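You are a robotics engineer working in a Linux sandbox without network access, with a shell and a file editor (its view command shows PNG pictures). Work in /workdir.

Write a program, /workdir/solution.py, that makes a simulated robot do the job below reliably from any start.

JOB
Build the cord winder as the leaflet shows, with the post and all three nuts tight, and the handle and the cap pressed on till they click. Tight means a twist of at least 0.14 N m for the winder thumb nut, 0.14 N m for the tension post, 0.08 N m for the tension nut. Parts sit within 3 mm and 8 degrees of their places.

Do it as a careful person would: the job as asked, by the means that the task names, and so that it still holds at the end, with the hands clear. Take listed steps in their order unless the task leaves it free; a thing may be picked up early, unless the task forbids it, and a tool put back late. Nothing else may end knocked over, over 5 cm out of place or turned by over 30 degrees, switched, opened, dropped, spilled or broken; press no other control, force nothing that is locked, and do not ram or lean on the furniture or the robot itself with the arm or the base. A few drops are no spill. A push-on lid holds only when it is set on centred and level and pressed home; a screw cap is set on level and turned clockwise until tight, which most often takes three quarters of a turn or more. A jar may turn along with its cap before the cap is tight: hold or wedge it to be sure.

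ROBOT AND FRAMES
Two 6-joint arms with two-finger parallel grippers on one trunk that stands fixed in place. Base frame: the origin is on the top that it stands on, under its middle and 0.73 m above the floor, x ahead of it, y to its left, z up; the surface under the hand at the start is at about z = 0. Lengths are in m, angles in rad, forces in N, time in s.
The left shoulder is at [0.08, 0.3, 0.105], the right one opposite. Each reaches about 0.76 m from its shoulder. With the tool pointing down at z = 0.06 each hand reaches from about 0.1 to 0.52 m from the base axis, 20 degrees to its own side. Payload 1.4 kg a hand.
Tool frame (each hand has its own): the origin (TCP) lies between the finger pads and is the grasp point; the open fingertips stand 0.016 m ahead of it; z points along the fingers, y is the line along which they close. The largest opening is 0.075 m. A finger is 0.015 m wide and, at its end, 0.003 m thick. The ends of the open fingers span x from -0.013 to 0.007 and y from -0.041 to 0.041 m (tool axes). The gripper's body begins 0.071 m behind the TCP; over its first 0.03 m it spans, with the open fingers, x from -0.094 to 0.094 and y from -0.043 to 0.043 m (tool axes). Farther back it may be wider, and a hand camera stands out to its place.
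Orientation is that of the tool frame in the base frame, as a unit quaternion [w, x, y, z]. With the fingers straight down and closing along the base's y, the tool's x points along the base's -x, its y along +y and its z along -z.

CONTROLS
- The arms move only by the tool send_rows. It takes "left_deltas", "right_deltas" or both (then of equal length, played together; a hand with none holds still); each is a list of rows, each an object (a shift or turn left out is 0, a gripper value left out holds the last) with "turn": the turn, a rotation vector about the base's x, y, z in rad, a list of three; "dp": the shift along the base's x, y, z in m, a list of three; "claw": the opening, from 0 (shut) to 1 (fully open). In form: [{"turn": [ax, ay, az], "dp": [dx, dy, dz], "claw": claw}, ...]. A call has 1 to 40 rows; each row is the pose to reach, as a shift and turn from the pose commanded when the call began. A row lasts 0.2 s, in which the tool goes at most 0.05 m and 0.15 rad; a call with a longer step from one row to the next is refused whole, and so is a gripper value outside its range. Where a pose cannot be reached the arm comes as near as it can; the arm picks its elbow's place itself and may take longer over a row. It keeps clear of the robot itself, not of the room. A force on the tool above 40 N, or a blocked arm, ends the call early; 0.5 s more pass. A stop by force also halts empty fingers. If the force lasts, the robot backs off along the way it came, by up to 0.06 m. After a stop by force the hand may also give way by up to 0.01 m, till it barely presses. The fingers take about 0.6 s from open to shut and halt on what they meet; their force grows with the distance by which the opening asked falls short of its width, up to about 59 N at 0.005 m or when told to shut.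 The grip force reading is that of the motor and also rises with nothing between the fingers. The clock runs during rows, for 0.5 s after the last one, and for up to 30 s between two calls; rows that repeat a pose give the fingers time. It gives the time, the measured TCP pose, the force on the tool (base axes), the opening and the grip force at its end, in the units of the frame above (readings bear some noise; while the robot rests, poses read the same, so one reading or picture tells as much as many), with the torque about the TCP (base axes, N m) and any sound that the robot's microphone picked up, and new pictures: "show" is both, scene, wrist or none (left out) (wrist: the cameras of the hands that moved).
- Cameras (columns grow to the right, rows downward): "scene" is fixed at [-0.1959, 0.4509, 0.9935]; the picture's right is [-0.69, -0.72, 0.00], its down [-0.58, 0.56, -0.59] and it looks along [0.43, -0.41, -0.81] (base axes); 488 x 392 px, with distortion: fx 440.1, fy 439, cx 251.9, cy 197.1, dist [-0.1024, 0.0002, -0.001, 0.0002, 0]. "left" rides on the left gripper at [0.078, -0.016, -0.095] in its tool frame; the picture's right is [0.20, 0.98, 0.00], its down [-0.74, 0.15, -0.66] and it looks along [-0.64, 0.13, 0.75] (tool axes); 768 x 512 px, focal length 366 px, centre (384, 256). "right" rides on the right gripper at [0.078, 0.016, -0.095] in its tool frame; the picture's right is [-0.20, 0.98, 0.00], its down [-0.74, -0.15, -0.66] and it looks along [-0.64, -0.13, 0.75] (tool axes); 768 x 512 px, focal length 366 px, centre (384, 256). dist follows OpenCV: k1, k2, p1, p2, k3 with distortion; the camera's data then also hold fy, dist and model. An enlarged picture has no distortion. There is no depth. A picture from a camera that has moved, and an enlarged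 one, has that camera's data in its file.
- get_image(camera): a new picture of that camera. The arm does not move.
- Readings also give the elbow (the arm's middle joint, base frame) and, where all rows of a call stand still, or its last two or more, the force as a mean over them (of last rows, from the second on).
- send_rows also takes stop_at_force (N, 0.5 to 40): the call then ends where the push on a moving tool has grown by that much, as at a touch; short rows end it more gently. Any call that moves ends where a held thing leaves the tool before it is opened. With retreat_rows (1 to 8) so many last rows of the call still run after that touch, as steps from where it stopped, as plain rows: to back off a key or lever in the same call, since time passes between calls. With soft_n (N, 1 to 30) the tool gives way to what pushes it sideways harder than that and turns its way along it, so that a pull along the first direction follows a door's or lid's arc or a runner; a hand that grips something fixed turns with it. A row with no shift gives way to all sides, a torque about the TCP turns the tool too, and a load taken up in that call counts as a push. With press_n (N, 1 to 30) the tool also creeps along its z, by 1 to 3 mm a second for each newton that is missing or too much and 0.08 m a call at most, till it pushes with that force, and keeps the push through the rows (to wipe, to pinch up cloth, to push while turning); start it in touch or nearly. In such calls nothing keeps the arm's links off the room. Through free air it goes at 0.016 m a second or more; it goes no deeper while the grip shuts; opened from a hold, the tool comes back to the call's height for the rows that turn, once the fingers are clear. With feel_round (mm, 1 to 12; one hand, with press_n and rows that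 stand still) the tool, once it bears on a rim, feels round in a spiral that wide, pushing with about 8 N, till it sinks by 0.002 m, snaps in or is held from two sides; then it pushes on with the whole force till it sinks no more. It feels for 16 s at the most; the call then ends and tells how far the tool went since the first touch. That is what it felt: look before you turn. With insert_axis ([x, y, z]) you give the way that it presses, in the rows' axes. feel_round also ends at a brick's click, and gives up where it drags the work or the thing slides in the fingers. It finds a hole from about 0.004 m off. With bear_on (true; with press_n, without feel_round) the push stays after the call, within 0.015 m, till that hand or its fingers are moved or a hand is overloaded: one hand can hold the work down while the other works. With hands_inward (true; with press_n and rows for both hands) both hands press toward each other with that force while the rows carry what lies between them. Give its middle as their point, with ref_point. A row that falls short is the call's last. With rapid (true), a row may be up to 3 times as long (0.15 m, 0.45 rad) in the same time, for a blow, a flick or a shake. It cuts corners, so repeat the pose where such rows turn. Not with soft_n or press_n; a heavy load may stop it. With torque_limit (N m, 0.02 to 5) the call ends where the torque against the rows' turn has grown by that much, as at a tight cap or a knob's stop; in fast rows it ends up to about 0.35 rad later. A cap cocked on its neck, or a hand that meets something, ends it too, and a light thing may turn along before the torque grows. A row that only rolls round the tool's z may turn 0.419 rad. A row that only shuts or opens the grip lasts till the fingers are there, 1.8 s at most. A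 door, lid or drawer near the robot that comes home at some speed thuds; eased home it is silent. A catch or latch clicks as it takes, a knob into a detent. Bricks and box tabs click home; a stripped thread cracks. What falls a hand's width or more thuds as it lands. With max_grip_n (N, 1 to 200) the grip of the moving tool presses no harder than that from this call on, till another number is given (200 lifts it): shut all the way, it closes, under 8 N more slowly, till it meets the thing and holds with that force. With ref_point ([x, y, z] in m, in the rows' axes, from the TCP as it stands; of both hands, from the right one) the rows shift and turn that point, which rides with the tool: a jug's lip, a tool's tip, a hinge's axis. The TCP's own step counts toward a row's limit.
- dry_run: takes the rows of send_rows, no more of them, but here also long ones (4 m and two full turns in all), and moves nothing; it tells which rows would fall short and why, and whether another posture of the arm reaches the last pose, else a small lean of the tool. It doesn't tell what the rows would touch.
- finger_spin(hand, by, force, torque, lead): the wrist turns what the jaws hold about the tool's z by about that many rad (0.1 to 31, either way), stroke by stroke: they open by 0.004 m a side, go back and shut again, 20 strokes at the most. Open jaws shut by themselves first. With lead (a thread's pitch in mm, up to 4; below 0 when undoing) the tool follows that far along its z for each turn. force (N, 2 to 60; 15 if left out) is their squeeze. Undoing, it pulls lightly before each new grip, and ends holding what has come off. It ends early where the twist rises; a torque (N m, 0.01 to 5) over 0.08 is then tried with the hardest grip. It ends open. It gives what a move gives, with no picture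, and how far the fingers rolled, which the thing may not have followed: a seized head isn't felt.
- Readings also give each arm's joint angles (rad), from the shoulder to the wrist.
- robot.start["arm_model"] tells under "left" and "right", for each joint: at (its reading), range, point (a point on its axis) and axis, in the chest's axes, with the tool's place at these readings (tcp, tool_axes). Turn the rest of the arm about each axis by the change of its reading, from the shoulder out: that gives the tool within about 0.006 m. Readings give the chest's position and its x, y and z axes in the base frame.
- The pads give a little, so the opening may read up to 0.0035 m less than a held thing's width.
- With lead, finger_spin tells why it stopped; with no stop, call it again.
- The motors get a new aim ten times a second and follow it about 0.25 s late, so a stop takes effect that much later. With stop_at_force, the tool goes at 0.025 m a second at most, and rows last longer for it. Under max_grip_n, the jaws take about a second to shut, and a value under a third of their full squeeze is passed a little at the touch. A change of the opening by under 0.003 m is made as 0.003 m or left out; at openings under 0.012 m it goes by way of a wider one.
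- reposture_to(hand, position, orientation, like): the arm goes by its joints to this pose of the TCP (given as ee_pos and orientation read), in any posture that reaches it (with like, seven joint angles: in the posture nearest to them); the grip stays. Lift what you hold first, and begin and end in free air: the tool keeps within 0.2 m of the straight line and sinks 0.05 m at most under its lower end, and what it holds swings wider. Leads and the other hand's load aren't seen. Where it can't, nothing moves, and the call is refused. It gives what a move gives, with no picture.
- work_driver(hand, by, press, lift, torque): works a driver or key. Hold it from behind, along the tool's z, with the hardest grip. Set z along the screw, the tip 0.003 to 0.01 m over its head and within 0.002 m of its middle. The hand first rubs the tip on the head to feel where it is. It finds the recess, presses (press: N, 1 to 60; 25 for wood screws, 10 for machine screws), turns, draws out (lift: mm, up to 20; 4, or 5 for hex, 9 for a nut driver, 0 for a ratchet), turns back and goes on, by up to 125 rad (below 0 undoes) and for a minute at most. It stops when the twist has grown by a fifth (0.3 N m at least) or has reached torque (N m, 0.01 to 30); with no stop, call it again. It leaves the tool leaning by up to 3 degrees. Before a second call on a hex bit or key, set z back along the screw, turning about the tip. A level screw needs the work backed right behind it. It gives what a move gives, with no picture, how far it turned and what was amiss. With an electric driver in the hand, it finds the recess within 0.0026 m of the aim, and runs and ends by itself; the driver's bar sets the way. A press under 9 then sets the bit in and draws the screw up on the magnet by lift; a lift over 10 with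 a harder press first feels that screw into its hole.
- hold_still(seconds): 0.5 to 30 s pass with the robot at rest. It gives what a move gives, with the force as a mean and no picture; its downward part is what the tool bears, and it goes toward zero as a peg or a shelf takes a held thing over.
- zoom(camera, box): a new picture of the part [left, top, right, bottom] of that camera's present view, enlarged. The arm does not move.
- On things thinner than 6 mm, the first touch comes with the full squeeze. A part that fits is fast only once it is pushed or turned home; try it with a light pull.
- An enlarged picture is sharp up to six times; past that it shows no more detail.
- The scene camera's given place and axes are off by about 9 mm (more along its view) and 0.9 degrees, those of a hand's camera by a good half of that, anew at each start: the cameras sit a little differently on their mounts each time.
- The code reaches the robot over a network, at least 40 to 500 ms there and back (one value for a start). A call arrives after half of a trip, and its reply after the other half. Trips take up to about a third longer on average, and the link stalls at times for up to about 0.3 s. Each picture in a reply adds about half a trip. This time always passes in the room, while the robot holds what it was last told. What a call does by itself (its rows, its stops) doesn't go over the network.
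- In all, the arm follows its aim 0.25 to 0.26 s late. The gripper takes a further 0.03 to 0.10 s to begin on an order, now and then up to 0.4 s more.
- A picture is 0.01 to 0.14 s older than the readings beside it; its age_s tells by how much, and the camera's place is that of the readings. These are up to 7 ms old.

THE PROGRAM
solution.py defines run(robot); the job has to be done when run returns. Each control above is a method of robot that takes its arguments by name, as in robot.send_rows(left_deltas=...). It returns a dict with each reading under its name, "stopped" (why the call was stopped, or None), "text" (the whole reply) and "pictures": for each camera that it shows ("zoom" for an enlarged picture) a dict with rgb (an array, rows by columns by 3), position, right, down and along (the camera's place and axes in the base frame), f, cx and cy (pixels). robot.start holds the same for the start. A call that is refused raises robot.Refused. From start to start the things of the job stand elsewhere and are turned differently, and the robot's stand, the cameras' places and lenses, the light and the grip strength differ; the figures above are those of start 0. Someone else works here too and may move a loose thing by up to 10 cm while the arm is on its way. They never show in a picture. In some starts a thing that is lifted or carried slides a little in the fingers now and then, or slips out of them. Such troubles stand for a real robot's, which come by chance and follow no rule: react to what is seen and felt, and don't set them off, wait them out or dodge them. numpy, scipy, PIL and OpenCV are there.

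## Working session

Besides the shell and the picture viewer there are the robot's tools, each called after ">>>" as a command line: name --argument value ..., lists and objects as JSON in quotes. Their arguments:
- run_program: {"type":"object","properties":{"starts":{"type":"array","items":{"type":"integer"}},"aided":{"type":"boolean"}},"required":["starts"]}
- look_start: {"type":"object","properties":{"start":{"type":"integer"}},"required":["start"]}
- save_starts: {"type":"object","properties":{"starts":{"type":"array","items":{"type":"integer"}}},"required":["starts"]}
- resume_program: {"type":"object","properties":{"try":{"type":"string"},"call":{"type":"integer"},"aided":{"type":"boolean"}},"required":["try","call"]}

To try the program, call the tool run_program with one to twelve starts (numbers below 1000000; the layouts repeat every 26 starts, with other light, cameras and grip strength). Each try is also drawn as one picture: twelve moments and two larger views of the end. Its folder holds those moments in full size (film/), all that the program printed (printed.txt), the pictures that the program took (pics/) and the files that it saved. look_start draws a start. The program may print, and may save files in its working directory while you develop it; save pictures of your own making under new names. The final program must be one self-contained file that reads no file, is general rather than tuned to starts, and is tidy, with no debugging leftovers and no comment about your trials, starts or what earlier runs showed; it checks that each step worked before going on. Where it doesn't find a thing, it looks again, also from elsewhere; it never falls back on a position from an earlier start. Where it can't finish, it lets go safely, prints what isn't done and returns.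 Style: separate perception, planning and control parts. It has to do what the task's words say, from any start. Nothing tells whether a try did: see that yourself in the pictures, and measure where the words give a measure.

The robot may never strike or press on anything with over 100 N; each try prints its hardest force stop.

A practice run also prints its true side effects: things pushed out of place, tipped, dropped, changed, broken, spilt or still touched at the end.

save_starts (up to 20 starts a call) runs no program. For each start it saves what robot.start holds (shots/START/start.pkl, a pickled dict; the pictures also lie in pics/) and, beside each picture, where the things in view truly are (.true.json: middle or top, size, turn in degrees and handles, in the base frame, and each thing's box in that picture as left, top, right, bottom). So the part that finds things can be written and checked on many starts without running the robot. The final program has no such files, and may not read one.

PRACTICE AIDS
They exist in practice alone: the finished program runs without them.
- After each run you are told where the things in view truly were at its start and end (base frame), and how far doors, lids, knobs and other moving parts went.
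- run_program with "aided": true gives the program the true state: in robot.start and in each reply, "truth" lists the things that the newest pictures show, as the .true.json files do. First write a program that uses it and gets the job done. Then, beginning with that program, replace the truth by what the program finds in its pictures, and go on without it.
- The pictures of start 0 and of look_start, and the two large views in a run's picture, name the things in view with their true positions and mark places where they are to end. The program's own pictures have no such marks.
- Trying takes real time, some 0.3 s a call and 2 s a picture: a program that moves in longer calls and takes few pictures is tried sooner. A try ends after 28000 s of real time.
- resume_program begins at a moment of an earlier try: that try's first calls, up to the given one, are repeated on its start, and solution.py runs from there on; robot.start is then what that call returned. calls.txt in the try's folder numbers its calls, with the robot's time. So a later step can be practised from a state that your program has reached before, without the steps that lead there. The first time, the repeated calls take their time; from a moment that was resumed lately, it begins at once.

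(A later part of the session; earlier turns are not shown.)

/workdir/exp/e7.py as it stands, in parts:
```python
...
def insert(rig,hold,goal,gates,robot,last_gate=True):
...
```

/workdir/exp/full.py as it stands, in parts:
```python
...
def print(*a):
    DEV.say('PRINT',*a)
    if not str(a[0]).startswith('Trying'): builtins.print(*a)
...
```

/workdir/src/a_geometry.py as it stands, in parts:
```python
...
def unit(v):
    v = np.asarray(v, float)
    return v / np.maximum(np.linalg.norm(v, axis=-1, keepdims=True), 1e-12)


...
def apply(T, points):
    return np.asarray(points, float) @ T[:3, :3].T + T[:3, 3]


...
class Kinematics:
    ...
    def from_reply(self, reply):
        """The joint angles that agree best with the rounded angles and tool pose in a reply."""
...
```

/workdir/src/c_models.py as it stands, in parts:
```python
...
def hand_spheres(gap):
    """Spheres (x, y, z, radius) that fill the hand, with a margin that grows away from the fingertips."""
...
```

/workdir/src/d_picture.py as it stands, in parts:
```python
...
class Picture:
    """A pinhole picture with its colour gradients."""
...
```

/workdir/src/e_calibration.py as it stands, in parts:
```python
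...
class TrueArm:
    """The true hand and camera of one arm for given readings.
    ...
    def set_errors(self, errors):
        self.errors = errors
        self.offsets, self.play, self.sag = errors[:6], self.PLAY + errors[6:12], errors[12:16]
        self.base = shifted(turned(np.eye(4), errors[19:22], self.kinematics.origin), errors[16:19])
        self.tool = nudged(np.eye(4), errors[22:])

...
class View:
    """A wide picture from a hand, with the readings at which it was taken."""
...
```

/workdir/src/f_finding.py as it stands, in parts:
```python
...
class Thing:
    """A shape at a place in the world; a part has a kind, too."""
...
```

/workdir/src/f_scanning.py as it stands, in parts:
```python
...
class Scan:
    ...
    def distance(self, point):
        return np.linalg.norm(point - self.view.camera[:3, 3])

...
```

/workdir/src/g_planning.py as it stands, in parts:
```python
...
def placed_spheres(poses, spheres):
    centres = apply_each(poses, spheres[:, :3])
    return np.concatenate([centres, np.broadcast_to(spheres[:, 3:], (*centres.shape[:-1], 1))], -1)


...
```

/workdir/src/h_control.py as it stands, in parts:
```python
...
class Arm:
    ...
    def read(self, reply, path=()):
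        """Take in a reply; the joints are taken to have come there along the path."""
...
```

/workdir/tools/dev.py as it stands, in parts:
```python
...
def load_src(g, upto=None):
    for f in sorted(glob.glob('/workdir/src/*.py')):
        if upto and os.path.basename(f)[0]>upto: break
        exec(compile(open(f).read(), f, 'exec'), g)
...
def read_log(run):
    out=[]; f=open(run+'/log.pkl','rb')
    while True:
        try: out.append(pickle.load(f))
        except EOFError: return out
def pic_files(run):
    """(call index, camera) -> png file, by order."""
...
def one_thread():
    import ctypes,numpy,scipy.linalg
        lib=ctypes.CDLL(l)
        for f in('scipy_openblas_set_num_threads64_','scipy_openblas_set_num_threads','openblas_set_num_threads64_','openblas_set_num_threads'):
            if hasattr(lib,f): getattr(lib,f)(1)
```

View /workdir/v/a.png

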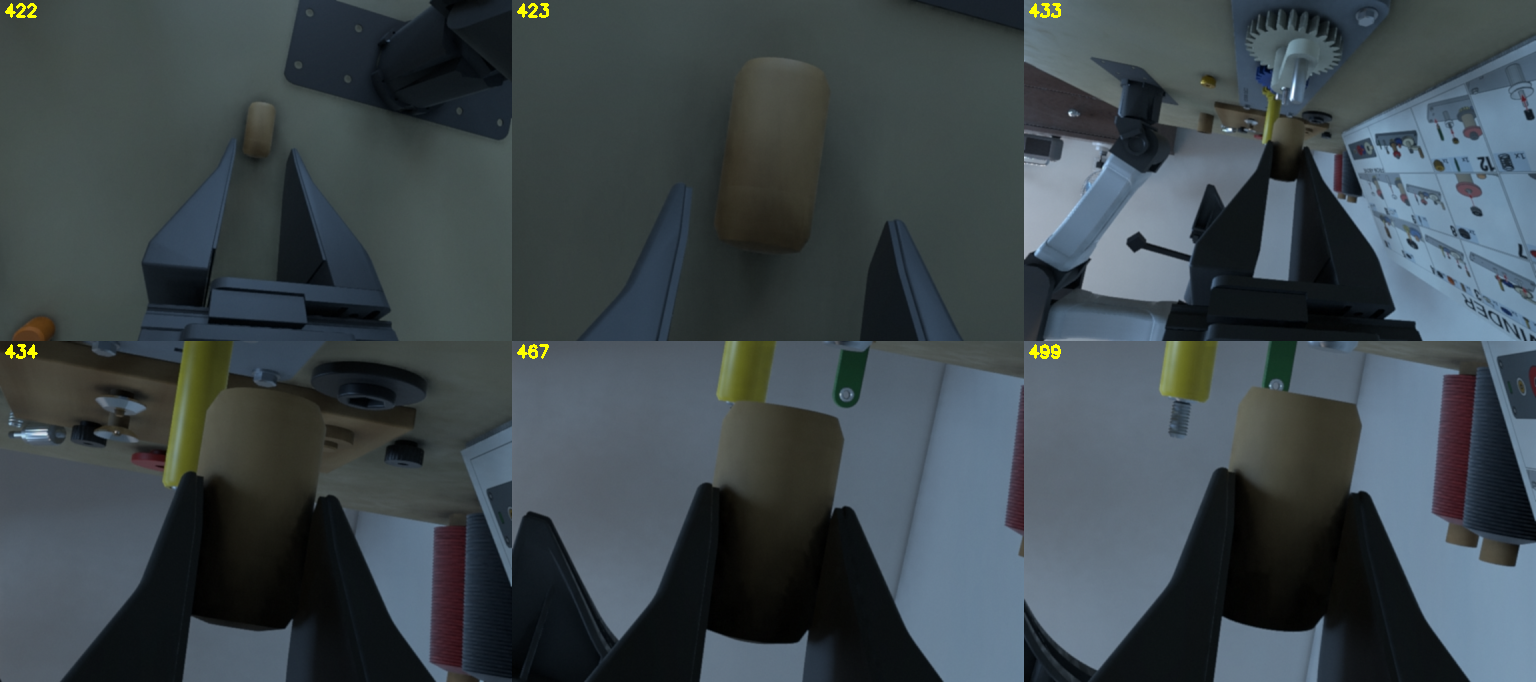

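```bash
cd /workdir; cat > tools/rp.py <<'E'
# replay helpers
import sys; sys.path.insert(0,'/workdir/tools')
import dev,numpy as np,glob,pickle,time
dev.one_thread()
np.set_printoptions(suppress=True,linewidth=200,precision=1)
dev.load_src(globals())
class _D:
    def __getattr__(s,k): return lambda *a,**kw:None
DEV=_D()
KBN={k.name:k for k in KIT}
class Replay:
    def __init__(s,run):
        s.run=run if '/' in run else '/workdir/runs/'+run; s.L=dev.read_log(s.run); s.F=dev.pic_files(s.run)
        s.start=s.L[0][3]
        for p in s.start['pictures'].values(): p['rgb']=np.zeros((512,768,3),np.uint8)
        s.views={n:kw for n,name,kw,r,t in s.L if name=='note:view'}
        s.calls={n:(name,kw,r) for n,name,kw,r,t in s.L if not name.startswith('note')}
    def notes(s,tag): return [(n,kw) for n,name,kw,r,t in s.L if name=='note:'+tag]
    def last_view(s,n,side=None): return max(m for m,v in s.views.items() if m<=n and side in(None,v['side']))
    def arm(s,n,side=None,errors=None):
        v=s.views[s.last_view(n,side)]; A=TrueArm(v['side'],s.start); A.set_errors(v['errors'] if errors is None else errors); A.mount=v['mount']; return A
    def things(s,n):
        return [Thing(KBN[k].mesh,T.astype(float),KBN[k]) if k in KBN else Thing(globals()[k],T.astype(float)) for k,T in s.views[s.last_view(n)]['things']]
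    def pic(s,n):
        cam=next(iter(s.calls[n][2]['pictures'])); p=dict(s.calls[n][2]['pictures'][cam]); p['rgb']=cv2.imread(s.F[n,cam])[:,:,::-1].copy(); return Picture(p)
    def view(s,n,errors=None):
        n=s.last_view(n); v=s.views[n]; return View(s.arm(n,errors=errors),v['q'],v['lag'],v['gap'],s.pic(n))
    def hand(s,n,side):
        A=s.arm(n,side); return A.hand(A.kinematics.from_reply(s.calls[n][2]))
def name_of(t): return t.kind.name if t.kind else next(n for n,m in globals().items() if m is t.mesh)
E
python3 - <<'E'
exec(open('/workdir/tools/rp.py').read())
R=Replay('012_start0')
for s,nc in (('left',426),('left',427),('right',1154),('right',1168),('right',1182),('right',1196),('right',1118),('right',912)):
    r=R.calls[nc][2]; H=R.hand(nc,s); gap=r[s+'_finger_gap']; S=hand_spheres(gap)
    sp=placed_spheres(H,S); low=sp[:,2]-sp[:,3]
    F=np.array(r[s+'_contact_force']); M=np.array(r[s+'_moment'])
    print(s,nc,'tcp',H[:3,3]*1e3,'z',H[:3,2]*100,'x',H[:3,0]*100,'line (tool)',H[:3,:3].T@np.cross(F,M)/(F@F)*1e3,H[:3,:3].T@unit(F)*100,'lowest tip %.1f palm %.1f'%(low[S[:,2]>0].min()*1e3,low[S[:,2]<-0.06].min()*1e3))
    for t in R.things(nc):
        d=t.mesh.distance(apply(inv(t.pose),sp[:,:3]))-sp[:,3]
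        if d.min()<0.012: print('   ',name_of(t),'%.1f'%(d.min()*1e3),S[d.argmin()]*1e3,'its top in tool',apply(inv(H),apply(t.pose,t.kind.height*EZ))*1e3 if t.kind else '')
E
ls runs/012_start0/film | tr '\n' ' '
```

```text
left 426 tcp [145.7 192.7  22.6] z [-66.4  -3.8 -74.7] x [-74.5  -4.5  66.5] line (tool) [-98.9  13.6 -53.1] [ 47.8   5.2 -87.7] lowest tip 6.8 palm 7.6
    crank handle 6.1 [ -5.1 -17.8  14.5   1.6] its top in tool [-17.8  -0.6   2. ]
left 427 tcp [146.2 193.2  22.4] z [-66.4  -4.2 -74.7] x [-74.5  -4.7  66.5] line (tool) [-102.3    5.6  -45.4] [ 40.5  -1.9 -91.4] lowest tip 6.6 palm 7.4
    crank handle 5.7 [ -5.1 -17.8  14.5   1.6] its top in tool [-17.2  -1.1   2.3]
right 1154 tcp [ 255.  -221.5   35.7] z [  7.9  13.7 -98.7] x [-48.5 -86.  -15.8] line (tool) [-106.6   27.5  -27.3] [ 22.2 -10.2 -97. ] lowest tip 19.0 palm 90.8
    PLATE 5.0 [ 4.9 22.  14.5  1.6] its top in tool 
    top flange 9.6 [-58.2  34.4 -54.   13.1] its top in tool [-100.7   23.8  -33.5]
    thumb nut 8.8 [-80.   31.5 -70.   14. ] its top in tool [-103.3   23.8  -49.6]
    tension post 11.6 [-28.3 -25.4 -13.    4.6] its top in tool [-45.4  -6.3 -33.4]
    tension disc 5.8 [  1.6 -22.   14.5   1.6] its top in tool [ 1.5 -1.  16.9]
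right 1168 tcp [ 255.2 -221.6   35.5] z [  7.8  14.  -98.7] x [-50.3 -84.9 -16. ] line (tool) [-99.3  26.4 -36.6] [ 32.4  -8.6 -94.2] lowest tip 18.7 palm 90.4
    PLATE 4.7 [  4.9 -22.2  14.5   1.6] its top in tool 
    top flange 8.9 [-58.2  34.6 -54.   13.1] its top in tool [-100.3   26.3  -33.5]
    thumb nut 8.2 [-80.   31.7 -70.   14. ] its top in tool [-102.9   26.3  -49.6]
    tension disc 5.9 [  1.6 -22.2  14.5   1.6] its top in tool [ 1.6 -0.9 16.7]
right 1182 tcp [ 255.3 -222.6   36.4] z [  7.5  13.  -98.9] x [-50.3 -85.1 -15. ] line (tool) [-88.3  30.2 -29.7] [ 27.9 -12.1 -95.3] lowest tip 19.7 palm 91.6
    PLATE 5.7 [  4.9 -22.1  14.5   1.6] its top in tool 
    top flange 9.3 [-58.2  34.5 -54.   13.1] its top in tool [-100.7   26.6  -33.5]
    thumb nut 8.3 [-80.   31.6 -70.   14. ] its top in tool [-103.1   26.7  -49.6]
    tension disc 6.8 [  1.6 -22.1  14.5   1.6] its top in tool [ 0.7 -0.2 17.7]
right 1196 tcp [ 254.2 -221.7   36.9] z [  7.3  12.7 -98.9] x [-53.4 -83.3 -14.6] line (tool) [-99.1  31.2 -38.9] [ 33.7  -9.8 -93.7] lowest tip 20.1 palm 91.8
    PLATE 6.1 [  4.9 -22.1  14.5   1.6] its top in tool 
    top flange 8.2 [-58.2  34.5 -54.   13.1] its top in tool [-99.2  28.8 -33.5]
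    thumb nut 7.4 [-80.   31.6 -70.   14. ] its top in tool [-101.6   28.9  -49.6]
    tension disc 5.7 [  1.6 -22.1  14.5   1.6] its top in tool [ 0.9 -1.7 18.2]
right 1118 tcp [ 274.6 -234.5   31.2] z [  3.8  13.7 -99. ] x [-24.5 -95.9 -14.2] line (tool) [ 4.5 10.  -0.7] [-13.2  -0.5 -99.1] lowest tip 14.5 palm 86.4
    PLATE 0.5 [ 4.9 22.  14.5  1.6] its top in tool 
    tension disc 4.0 [-1.8 22.  14.5  1.6] its top in tool [-1.5  2.4 12.7]
right 912 tcp [ 187.9 -566.4   17.6] z [ 37.1  42.5 -82.6] x [54.1 62.4 56.4] line (tool) [ -1.8 -24.9  -1. ] [ 36.6   1.1 -93.1] lowest tip 1.1 palm 16.2
    tension post 5.4 [  4.9 -17.3  14.5   1.6] its top in tool [-33.4  -0.3 -11.6]
00_0s.png 01_58s.png 02_126s.png 03_232s.png 04_363s.png 05_567s.png 06_825s.png 07_1023s.png 08_1268s.png 09_1648s.png 10_2027s.png 11_2368s.png 
```

```bash
cd /workdir; grep "stroke\|twist \|arc " runs/012_start0/log.txt | cut -c1-130 | awk 'NR<=42 || NR>72'; python3 - <<'E'
import sys; sys.path.insert(0,'/workdir/tools')
import dev
L=dev.read_log('/workdir/runs/012_start0'); print([(n,round(t)) for n,name,kw,r,t in L if n%200==0 and not name.startswith('note')], L[-1][-1])
E
```

```text
 585   stroke tw -0.07 lag -0.6 dz -0.5 gap 22.8 [-0.1  0.4  0.1] true z 68 (est 67.2) tilt 0 yaw 30 
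 587   stroke tw 0.05 lag 0.1 dz -1.1 gap 22.8 [1.4 1.4 0.9] true z 67 (est 66.5) tilt 0 yaw 161 
 590   arc [ -2.9 234.9]
 595   stroke tw 0.07 lag 0.2 dz -1.2 gap 23.0 [1.6 1.4 1.4] true z 66 (est 62.2) tilt 0 yaw -77 
 602   stroke tw 0.05 lag 0.4 dz -2.2 gap 23.0 [0.7 2.  2.6] true z 66 (est 61.1) tilt 0 yaw 45 
 609   stroke tw 0.05 lag 0.4 dz -2.3 gap 23.3 [ 1.8  1.9 -0.6] true z 65 (est 61.1) tilt 0 yaw 168 
 616   stroke tw -0.01 lag 0.6 dz -2.2 gap 23.0 [0.4 0.7 0.5] true z 64 (est 61.2) tilt 0 yaw -68 
 623   stroke tw 0.04 lag 0.3 dz -2.0 gap 23.0 [0.6 1.9 0.6] true z 64 (est 61.4) tilt 0 yaw 57 
 630   stroke tw 0.03 lag 0.5 dz -2.8 gap 22.8 [0.9 1.1 0.1] true z 63 (est 60.6) tilt 0 yaw -176 
 637   stroke tw 0.04 lag 0.5 dz -2.7 gap 22.8 [ 1.   3.  -0.2] true z 63 (est 60.7) tilt 0 yaw -54 
 644   stroke tw 0.04 lag 0.6 dz -1.7 gap 22.8 [1.2 1.9 1.2] true z 62 (est 61.7) tilt 0 yaw 68 
 651   stroke tw 0.06 lag 0.3 dz -2.7 gap 22.8 [2.  2.1 2.9] true z 62 (est 60.7) tilt 0 yaw 31 
 658   stroke tw 0.10 lag 0.6 dz -2.7 gap 23.0 [1.2 1.6 1.9] true z 62 (est 60.8) tilt 0 yaw 27 
 665   stroke tw 0.07 lag 0.8 dz -3.0 gap 23.0 [2.5 0.5 2.8] true z 62 (est 60.4) tilt 0 yaw 27 
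 670    twist 0.44 at 93.1 lag 2.5 [2.2 2.7 2.5] true z 62 (est 63.5) tilt 0 yaw 27 
 830   stroke tw -0.07 lag -0.9 dz -1.2 gap 22.8 [0.2 2.2 3.2] true z 100 (est 98.3) tilt 0 yaw -102 
 832   stroke tw 0.06 lag 0.5 dz -1.9 gap 22.8 [-0.6  1.2 -1. ] true z 99 (est 97.6) tilt 0 yaw 29 
 835   arc [ -5.7 234.9]
 840   stroke tw 0.03 lag 0.6 dz -2.4 gap 23.5 [0.7 1.8 1.7] true z 99 (est 95.0) tilt 0 yaw 148 
 847   stroke tw 0.03 lag 0.4 dz -2.0 gap 23.0 [ 0.1 -0.8  1.3] true z 98 (est 95.4) tilt 0 yaw -93 
 854   stroke tw 0.02 lag 0.6 dz -1.8 gap 22.8 [0.1 0.5 2.1] true z 97 (est 95.5) tilt 0 yaw 25 
 861   stroke tw 0.02 lag 0.5 dz -2.0 gap 22.8 [1.9 1.9 0.8] true z 97 (est 95.4) tilt 0 yaw 143 
 868   stroke tw 0.00 lag 0.2 dz -2.9 gap 22.8 [-1.   0.9 -0.4] true z 96 (est 94.4) tilt 0 yaw -99 
 875   stroke tw 0.06 lag 0.7 dz -2.2 gap 22.8 [-0.3 -0.5  1.4] true z 95 (est 95.1) tilt 0 yaw 21 
 882   stroke tw 0.04 lag 0.5 dz -2.3 gap 22.8 [1.  1.1 1.8] true z 95 (est 95.1) tilt 0 yaw 140 
 889   stroke tw 0.23 lag 1.6 dz -2.9 gap 22.8 [0.5 1.8 0.2] true z 94 (est 94.5) tilt 0 yaw -97 
 894    twist 0.24 at 90.3 lag 1.4 [3.2 1.8 1.3] true z 94 (est 96.3) tilt 0 yaw -98 
 895    twist 0.27 at 86.3 lag 1.7 [0.2 1.2 0.4] true z 94 (est 96.3) tilt 0 yaw -100 
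 896    twist 0.23 at 82.3 lag 1.9 [1.5 1.5 1.2] true z 94 (est 96.2) tilt 0 yaw -103 
 897    twist 0.36 at 78.3 lag 2.0 [1.2 0.6 1.1] true z 94 (est 96.1) tilt 0 yaw -106 
 898    twist 0.52 at 74.3 lag 3.4 [1.7 2.6 0.7] true z 94 (est 96.3) tilt 0 yaw -106 
 961   stroke tw -0.11 lag -1.7 dz -0.1 gap 17.3 [-0.3 -0.8  2.7] true z 45 (est 45.6) tilt 0 yaw 174 
 962   stroke tw 0.06 lag 0.3 dz -0.0 gap 17.0 [ 1.6 -0.5  3.2] true z 45 (est 45.6) tilt 0 yaw 86 
 965   arc [-0.  80.2]
 968   stroke tw 0.09 lag -0.1 dz -1.6 gap 17.3 [ 2.2 -0.4  1.3] true z 45 (est 42.2) tilt 0 yaw 6 
 973   stroke tw 0.04 lag 0.5 dz -0.9 gap 17.3 [-0.2  0.9 -0.9] true z 44 (est 42.9) tilt 0 yaw -73 
 978   stroke tw 0.03 lag 0.2 dz -1.6 gap 17.3 [ 0.6 -0.8  1.8] true z 44 (est 42.2) tilt 0 yaw -152 
 983   stroke tw 0.02 lag 0.1 dz -1.3 gap 17.3 [ 1.4 -0.3  1.7] true z 44 (est 42.5) tilt 0 yaw 128 
 988   stroke tw 0.01 lag 0.5 dz -2.3 gap 17.3 [1.1 0.  1.5] true z 44 (est 41.5) tilt 0 yaw 50 
 993   stroke tw 0.06 lag 0.4 dz -2.2 gap 17.3 [1.6 0.5 2. ] true z 44 (est 41.6) tilt 0 yaw -29 
 998   stroke tw 0.02 lag 0.2 dz -1.3 gap 17.3 [ 0.4 -1.4  0.8] true z 43 (est 42.4) tilt 0 yaw -108 
1003   stroke tw 0.06 lag 0.2 dz -1.3 gap 17.3 [2.2 0.4 0.1] true z 43 (est 42.5) tilt 0 yaw 172 
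[(0, 0), (200, 371), (400, 710), (600, 991), (800, 1384), (1000, 1720), (1200, 1977)] 2054.6770305633545
```

```bash
cd /workdir && ls && wc src/*.py && cat tools/useexp.sh && cat exp/full.py && cat tools/ed.py && du -sh runs && df -h /workdir | tail -1
```

```text
exp
pics
runs
shots
solution.py
src
start0
tools
v
   246   1160   8884 src/a_geometry.py
   167   1071   8490 src/b_mesh.py
   185   1546  11205 src/c_models.py
   194   1246  10042 src/d_picture.py
   199   1235  10382 src/e_calibration.py
   340   2587  19117 src/f_finding.py
   207   1362  11344 src/f_scanning.py
   425   2936  22572 src/g_planning.py
   211   1194  10539 src/h_control.py
   167    941   8751 src/i_rig.py
   179   1092  10127 src/i_survey.py
   238   1285  11406 src/j_skills.py
   321   1911  16843 src/k_job.py
  3079  19566 159702 total
#!/bin/bash
cat > /workdir/solution.py <<F
import sys; sys.path.insert(0,'/workdir/tools')
import dev; dev.one_thread(); dev.load_src(globals())
F
cat "$@" >> /workdir/solution.py
# development wrapper: logs to log.txt, prints little
import os,time,traceback,builtins,pickle
KN={'crank wheel':CRANK,'idler gear':IDLER,'reel pinion':PINION,'drive flange':DRIVE_FLANGE,'reel core':CORE,'top flange':TOP_FLANGE,'tension disc':DISC,'tension spring':SPRING,'cord guide':GUIDE,'winder thumb nut':THUMB_NUT,'idler cap':CAP,'crank handle':HANDLE,'tension post':POST,'tension nut':TENSION_NUT}
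MESHES={n:m for n,m in globals().items() if isinstance(m,Mesh)}
def freeze(things): return [(t.kind.name if t.kind else next(n for n,m in MESHES.items() if m is t.mesh),np.float32(t.pose)) for t in things]
class DEV:
    U6=np.array([1e3]*3+[1/DEG]*3); robot=None; f=None; job=None; pics=0
    def say(*a):
        if DEV.f: builtins.print('%4d'%(DEV.robot._n-1),*[np.round(x,2 if np.abs(x).max()<1 else 1) if isinstance(x,(float,np.floating,np.ndarray)) else x for x in a],file=DEV.f,flush=True)
    def view(rig,v): v.n=DEV.robot._n-1; DEV.robot.note('view',side=v.side,q=v.q,lag=v.lag,gap=v.gap,mount=v.arm.mount,errors=v.arm.errors.copy(),things=freeze(rig.room.things),plate=rig.calibration.plate)
    def note(tag,v,part=None,fit=None,**kw): DEV.robot.note(tag,view=v.n,errors=v.arm.errors.copy(),kind=part and part.kind.name,pose=part and part.pose,fit=fit and (fit.pose,fit.support,fit.visible),**kw)
    def true(arm,kind,near):
        c=[th for th in arm.reply.get('truth',[]) if KN.get(th['name']) is kind]
        return min(c,key=lambda th:np.linalg.norm(th['centre']-near)) if c else None
    def tz(hold):
        m=apply(hold.pose,hold.kind.mesh.centre); th=DEV.true(hold.arm,hold.kind,m)
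        return '' if th is None else 'true z %.0f (est %.1f) tilt %d yaw %d'%(th['centre'][2]*1e3,m[2]*1e3,th['tilt'],th['yaw'])
    def gate(hold,gate,k,e0,e1): DEV.say('  gate %.1f try %d'%(gate*1e3,k),e0*1e3,e1*1e3,hold.arm.force,DEV.tz(hold))
    def hover(hold,seat,planned): DEV.say('  hover lean %.0f gap %.1f'%(hold.grasp.lean/DEG,hold.arm.gap*1e3),difference(seat,planned)*DEV.U6,DEV.tz(hold))
    def stroke(s,hand,end): DEV.say('  stroke tw %.2f lag %.1f dz %.1f gap %.1f'%(s.arm.twist,(s.angle_of(hand,end)-end)/DEG,(s.arm.hand[2,3]-hand[2,3])*1e3,s.arm.gap*1e3),s.arm.force,DEV.tz(s.hold),s.arm.heard)
    def twisted(s,hand,a): DEV.say('   twist %.2f at %.1f lag %.1f'%(s.arm.twist,a/DEG,(s.angle_of(hand,a)-a)/DEG),s.arm.force,DEV.tz(s.hold),s.arm.heard)
    def found(scan,part,g,new):
        ok=scan.bears_out(part); f=DEV.fits[part.kind]; DEV.say('  found' if ok and new else '  reject',part.kind.name,part.middle*1e3,'tilt %.0f sup %.2f vis %.2f'%(tilt_of(part.pose)/DEG,f.support,f.visible),DEV.share,g.__name__[:4]); DEV.note('found',scan.view,part,f)
    def inspected(v,part,fits,poll):
        DEV.say(' inspect',part.kind.name,v.side,part.middle*1e3,' '.join('%.0f/z%.0f/%.2f/%.2f'%(tilt_of(v.camera@f.pose)/DEG,part.kind.bottom(v.camera@f.pose)*1e3,f.support,f.evidence/fits[0].evidence) for f in fits[:5]),'lead %.2f'%poll.result()[1] if poll.votes else 'none'); DEV.note('inspect',v,part,fits[0] if fits else None)
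    def checked(v,step,fit,miss,shown): DEV.say(' check sup %.2f vis %.2f'%(fit.support,fit.visible),miss*DEV.U6); DEV.note('check',v,Thing(step.kind.mesh,shown,step.kind),fit,step=step.name)
    def surveyed(job): DEV.say('surveyed; missing',[k.name for k in job.survey.missing()],len(job.survey.loose()),'cpu %.0f'%time.process_time())
    def step(job,step): DEV.say('STEP',step.name,'t %.0f cpu %.0f'%(max(a.reply['clock'] for a in job.rig.arms.values()),time.process_time()))
def print(*a):
    DEV.say('PRINT',*a)
    if not str(a[0]).startswith('Trying'): builtins.print(*a)
real_run=run
def run(robot):
    np.set_printoptions(suppress=True,linewidth=200); DEV.robot=dev.Recorder(robot); DEV.f=open('log.txt','w')
    try: real_run(DEV.robot)
    except Exception: DEV.say('CRASH',traceback.format_exc()); traceback.print_exc(limit=-2)
    import resource; builtins.print('cpu %.0f mem %d'%(time.process_time(),resource.getrusage(0).ru_maxrss//1024))
def edit(p,*pairs):
    p='/workdir/src/'+p; s=open(p).read()
    for a,b in pairs:
        if isinstance(a,tuple):
            assert s.count(a[0])==1,(p,a,s.count(a[0]))
            i=s.index(a[0]); j=s.index(a[1],i+1) if a[1] else len(s); s=s[:i]+b+s[j:]
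        else:
            assert s.count(a)==1,(p,a,s.count(a)); s=s.replace(a,b)
    open(p,'w').write(s)
1.3G	runs
/dev/vda        252G  2.7G   79G   4% /
```

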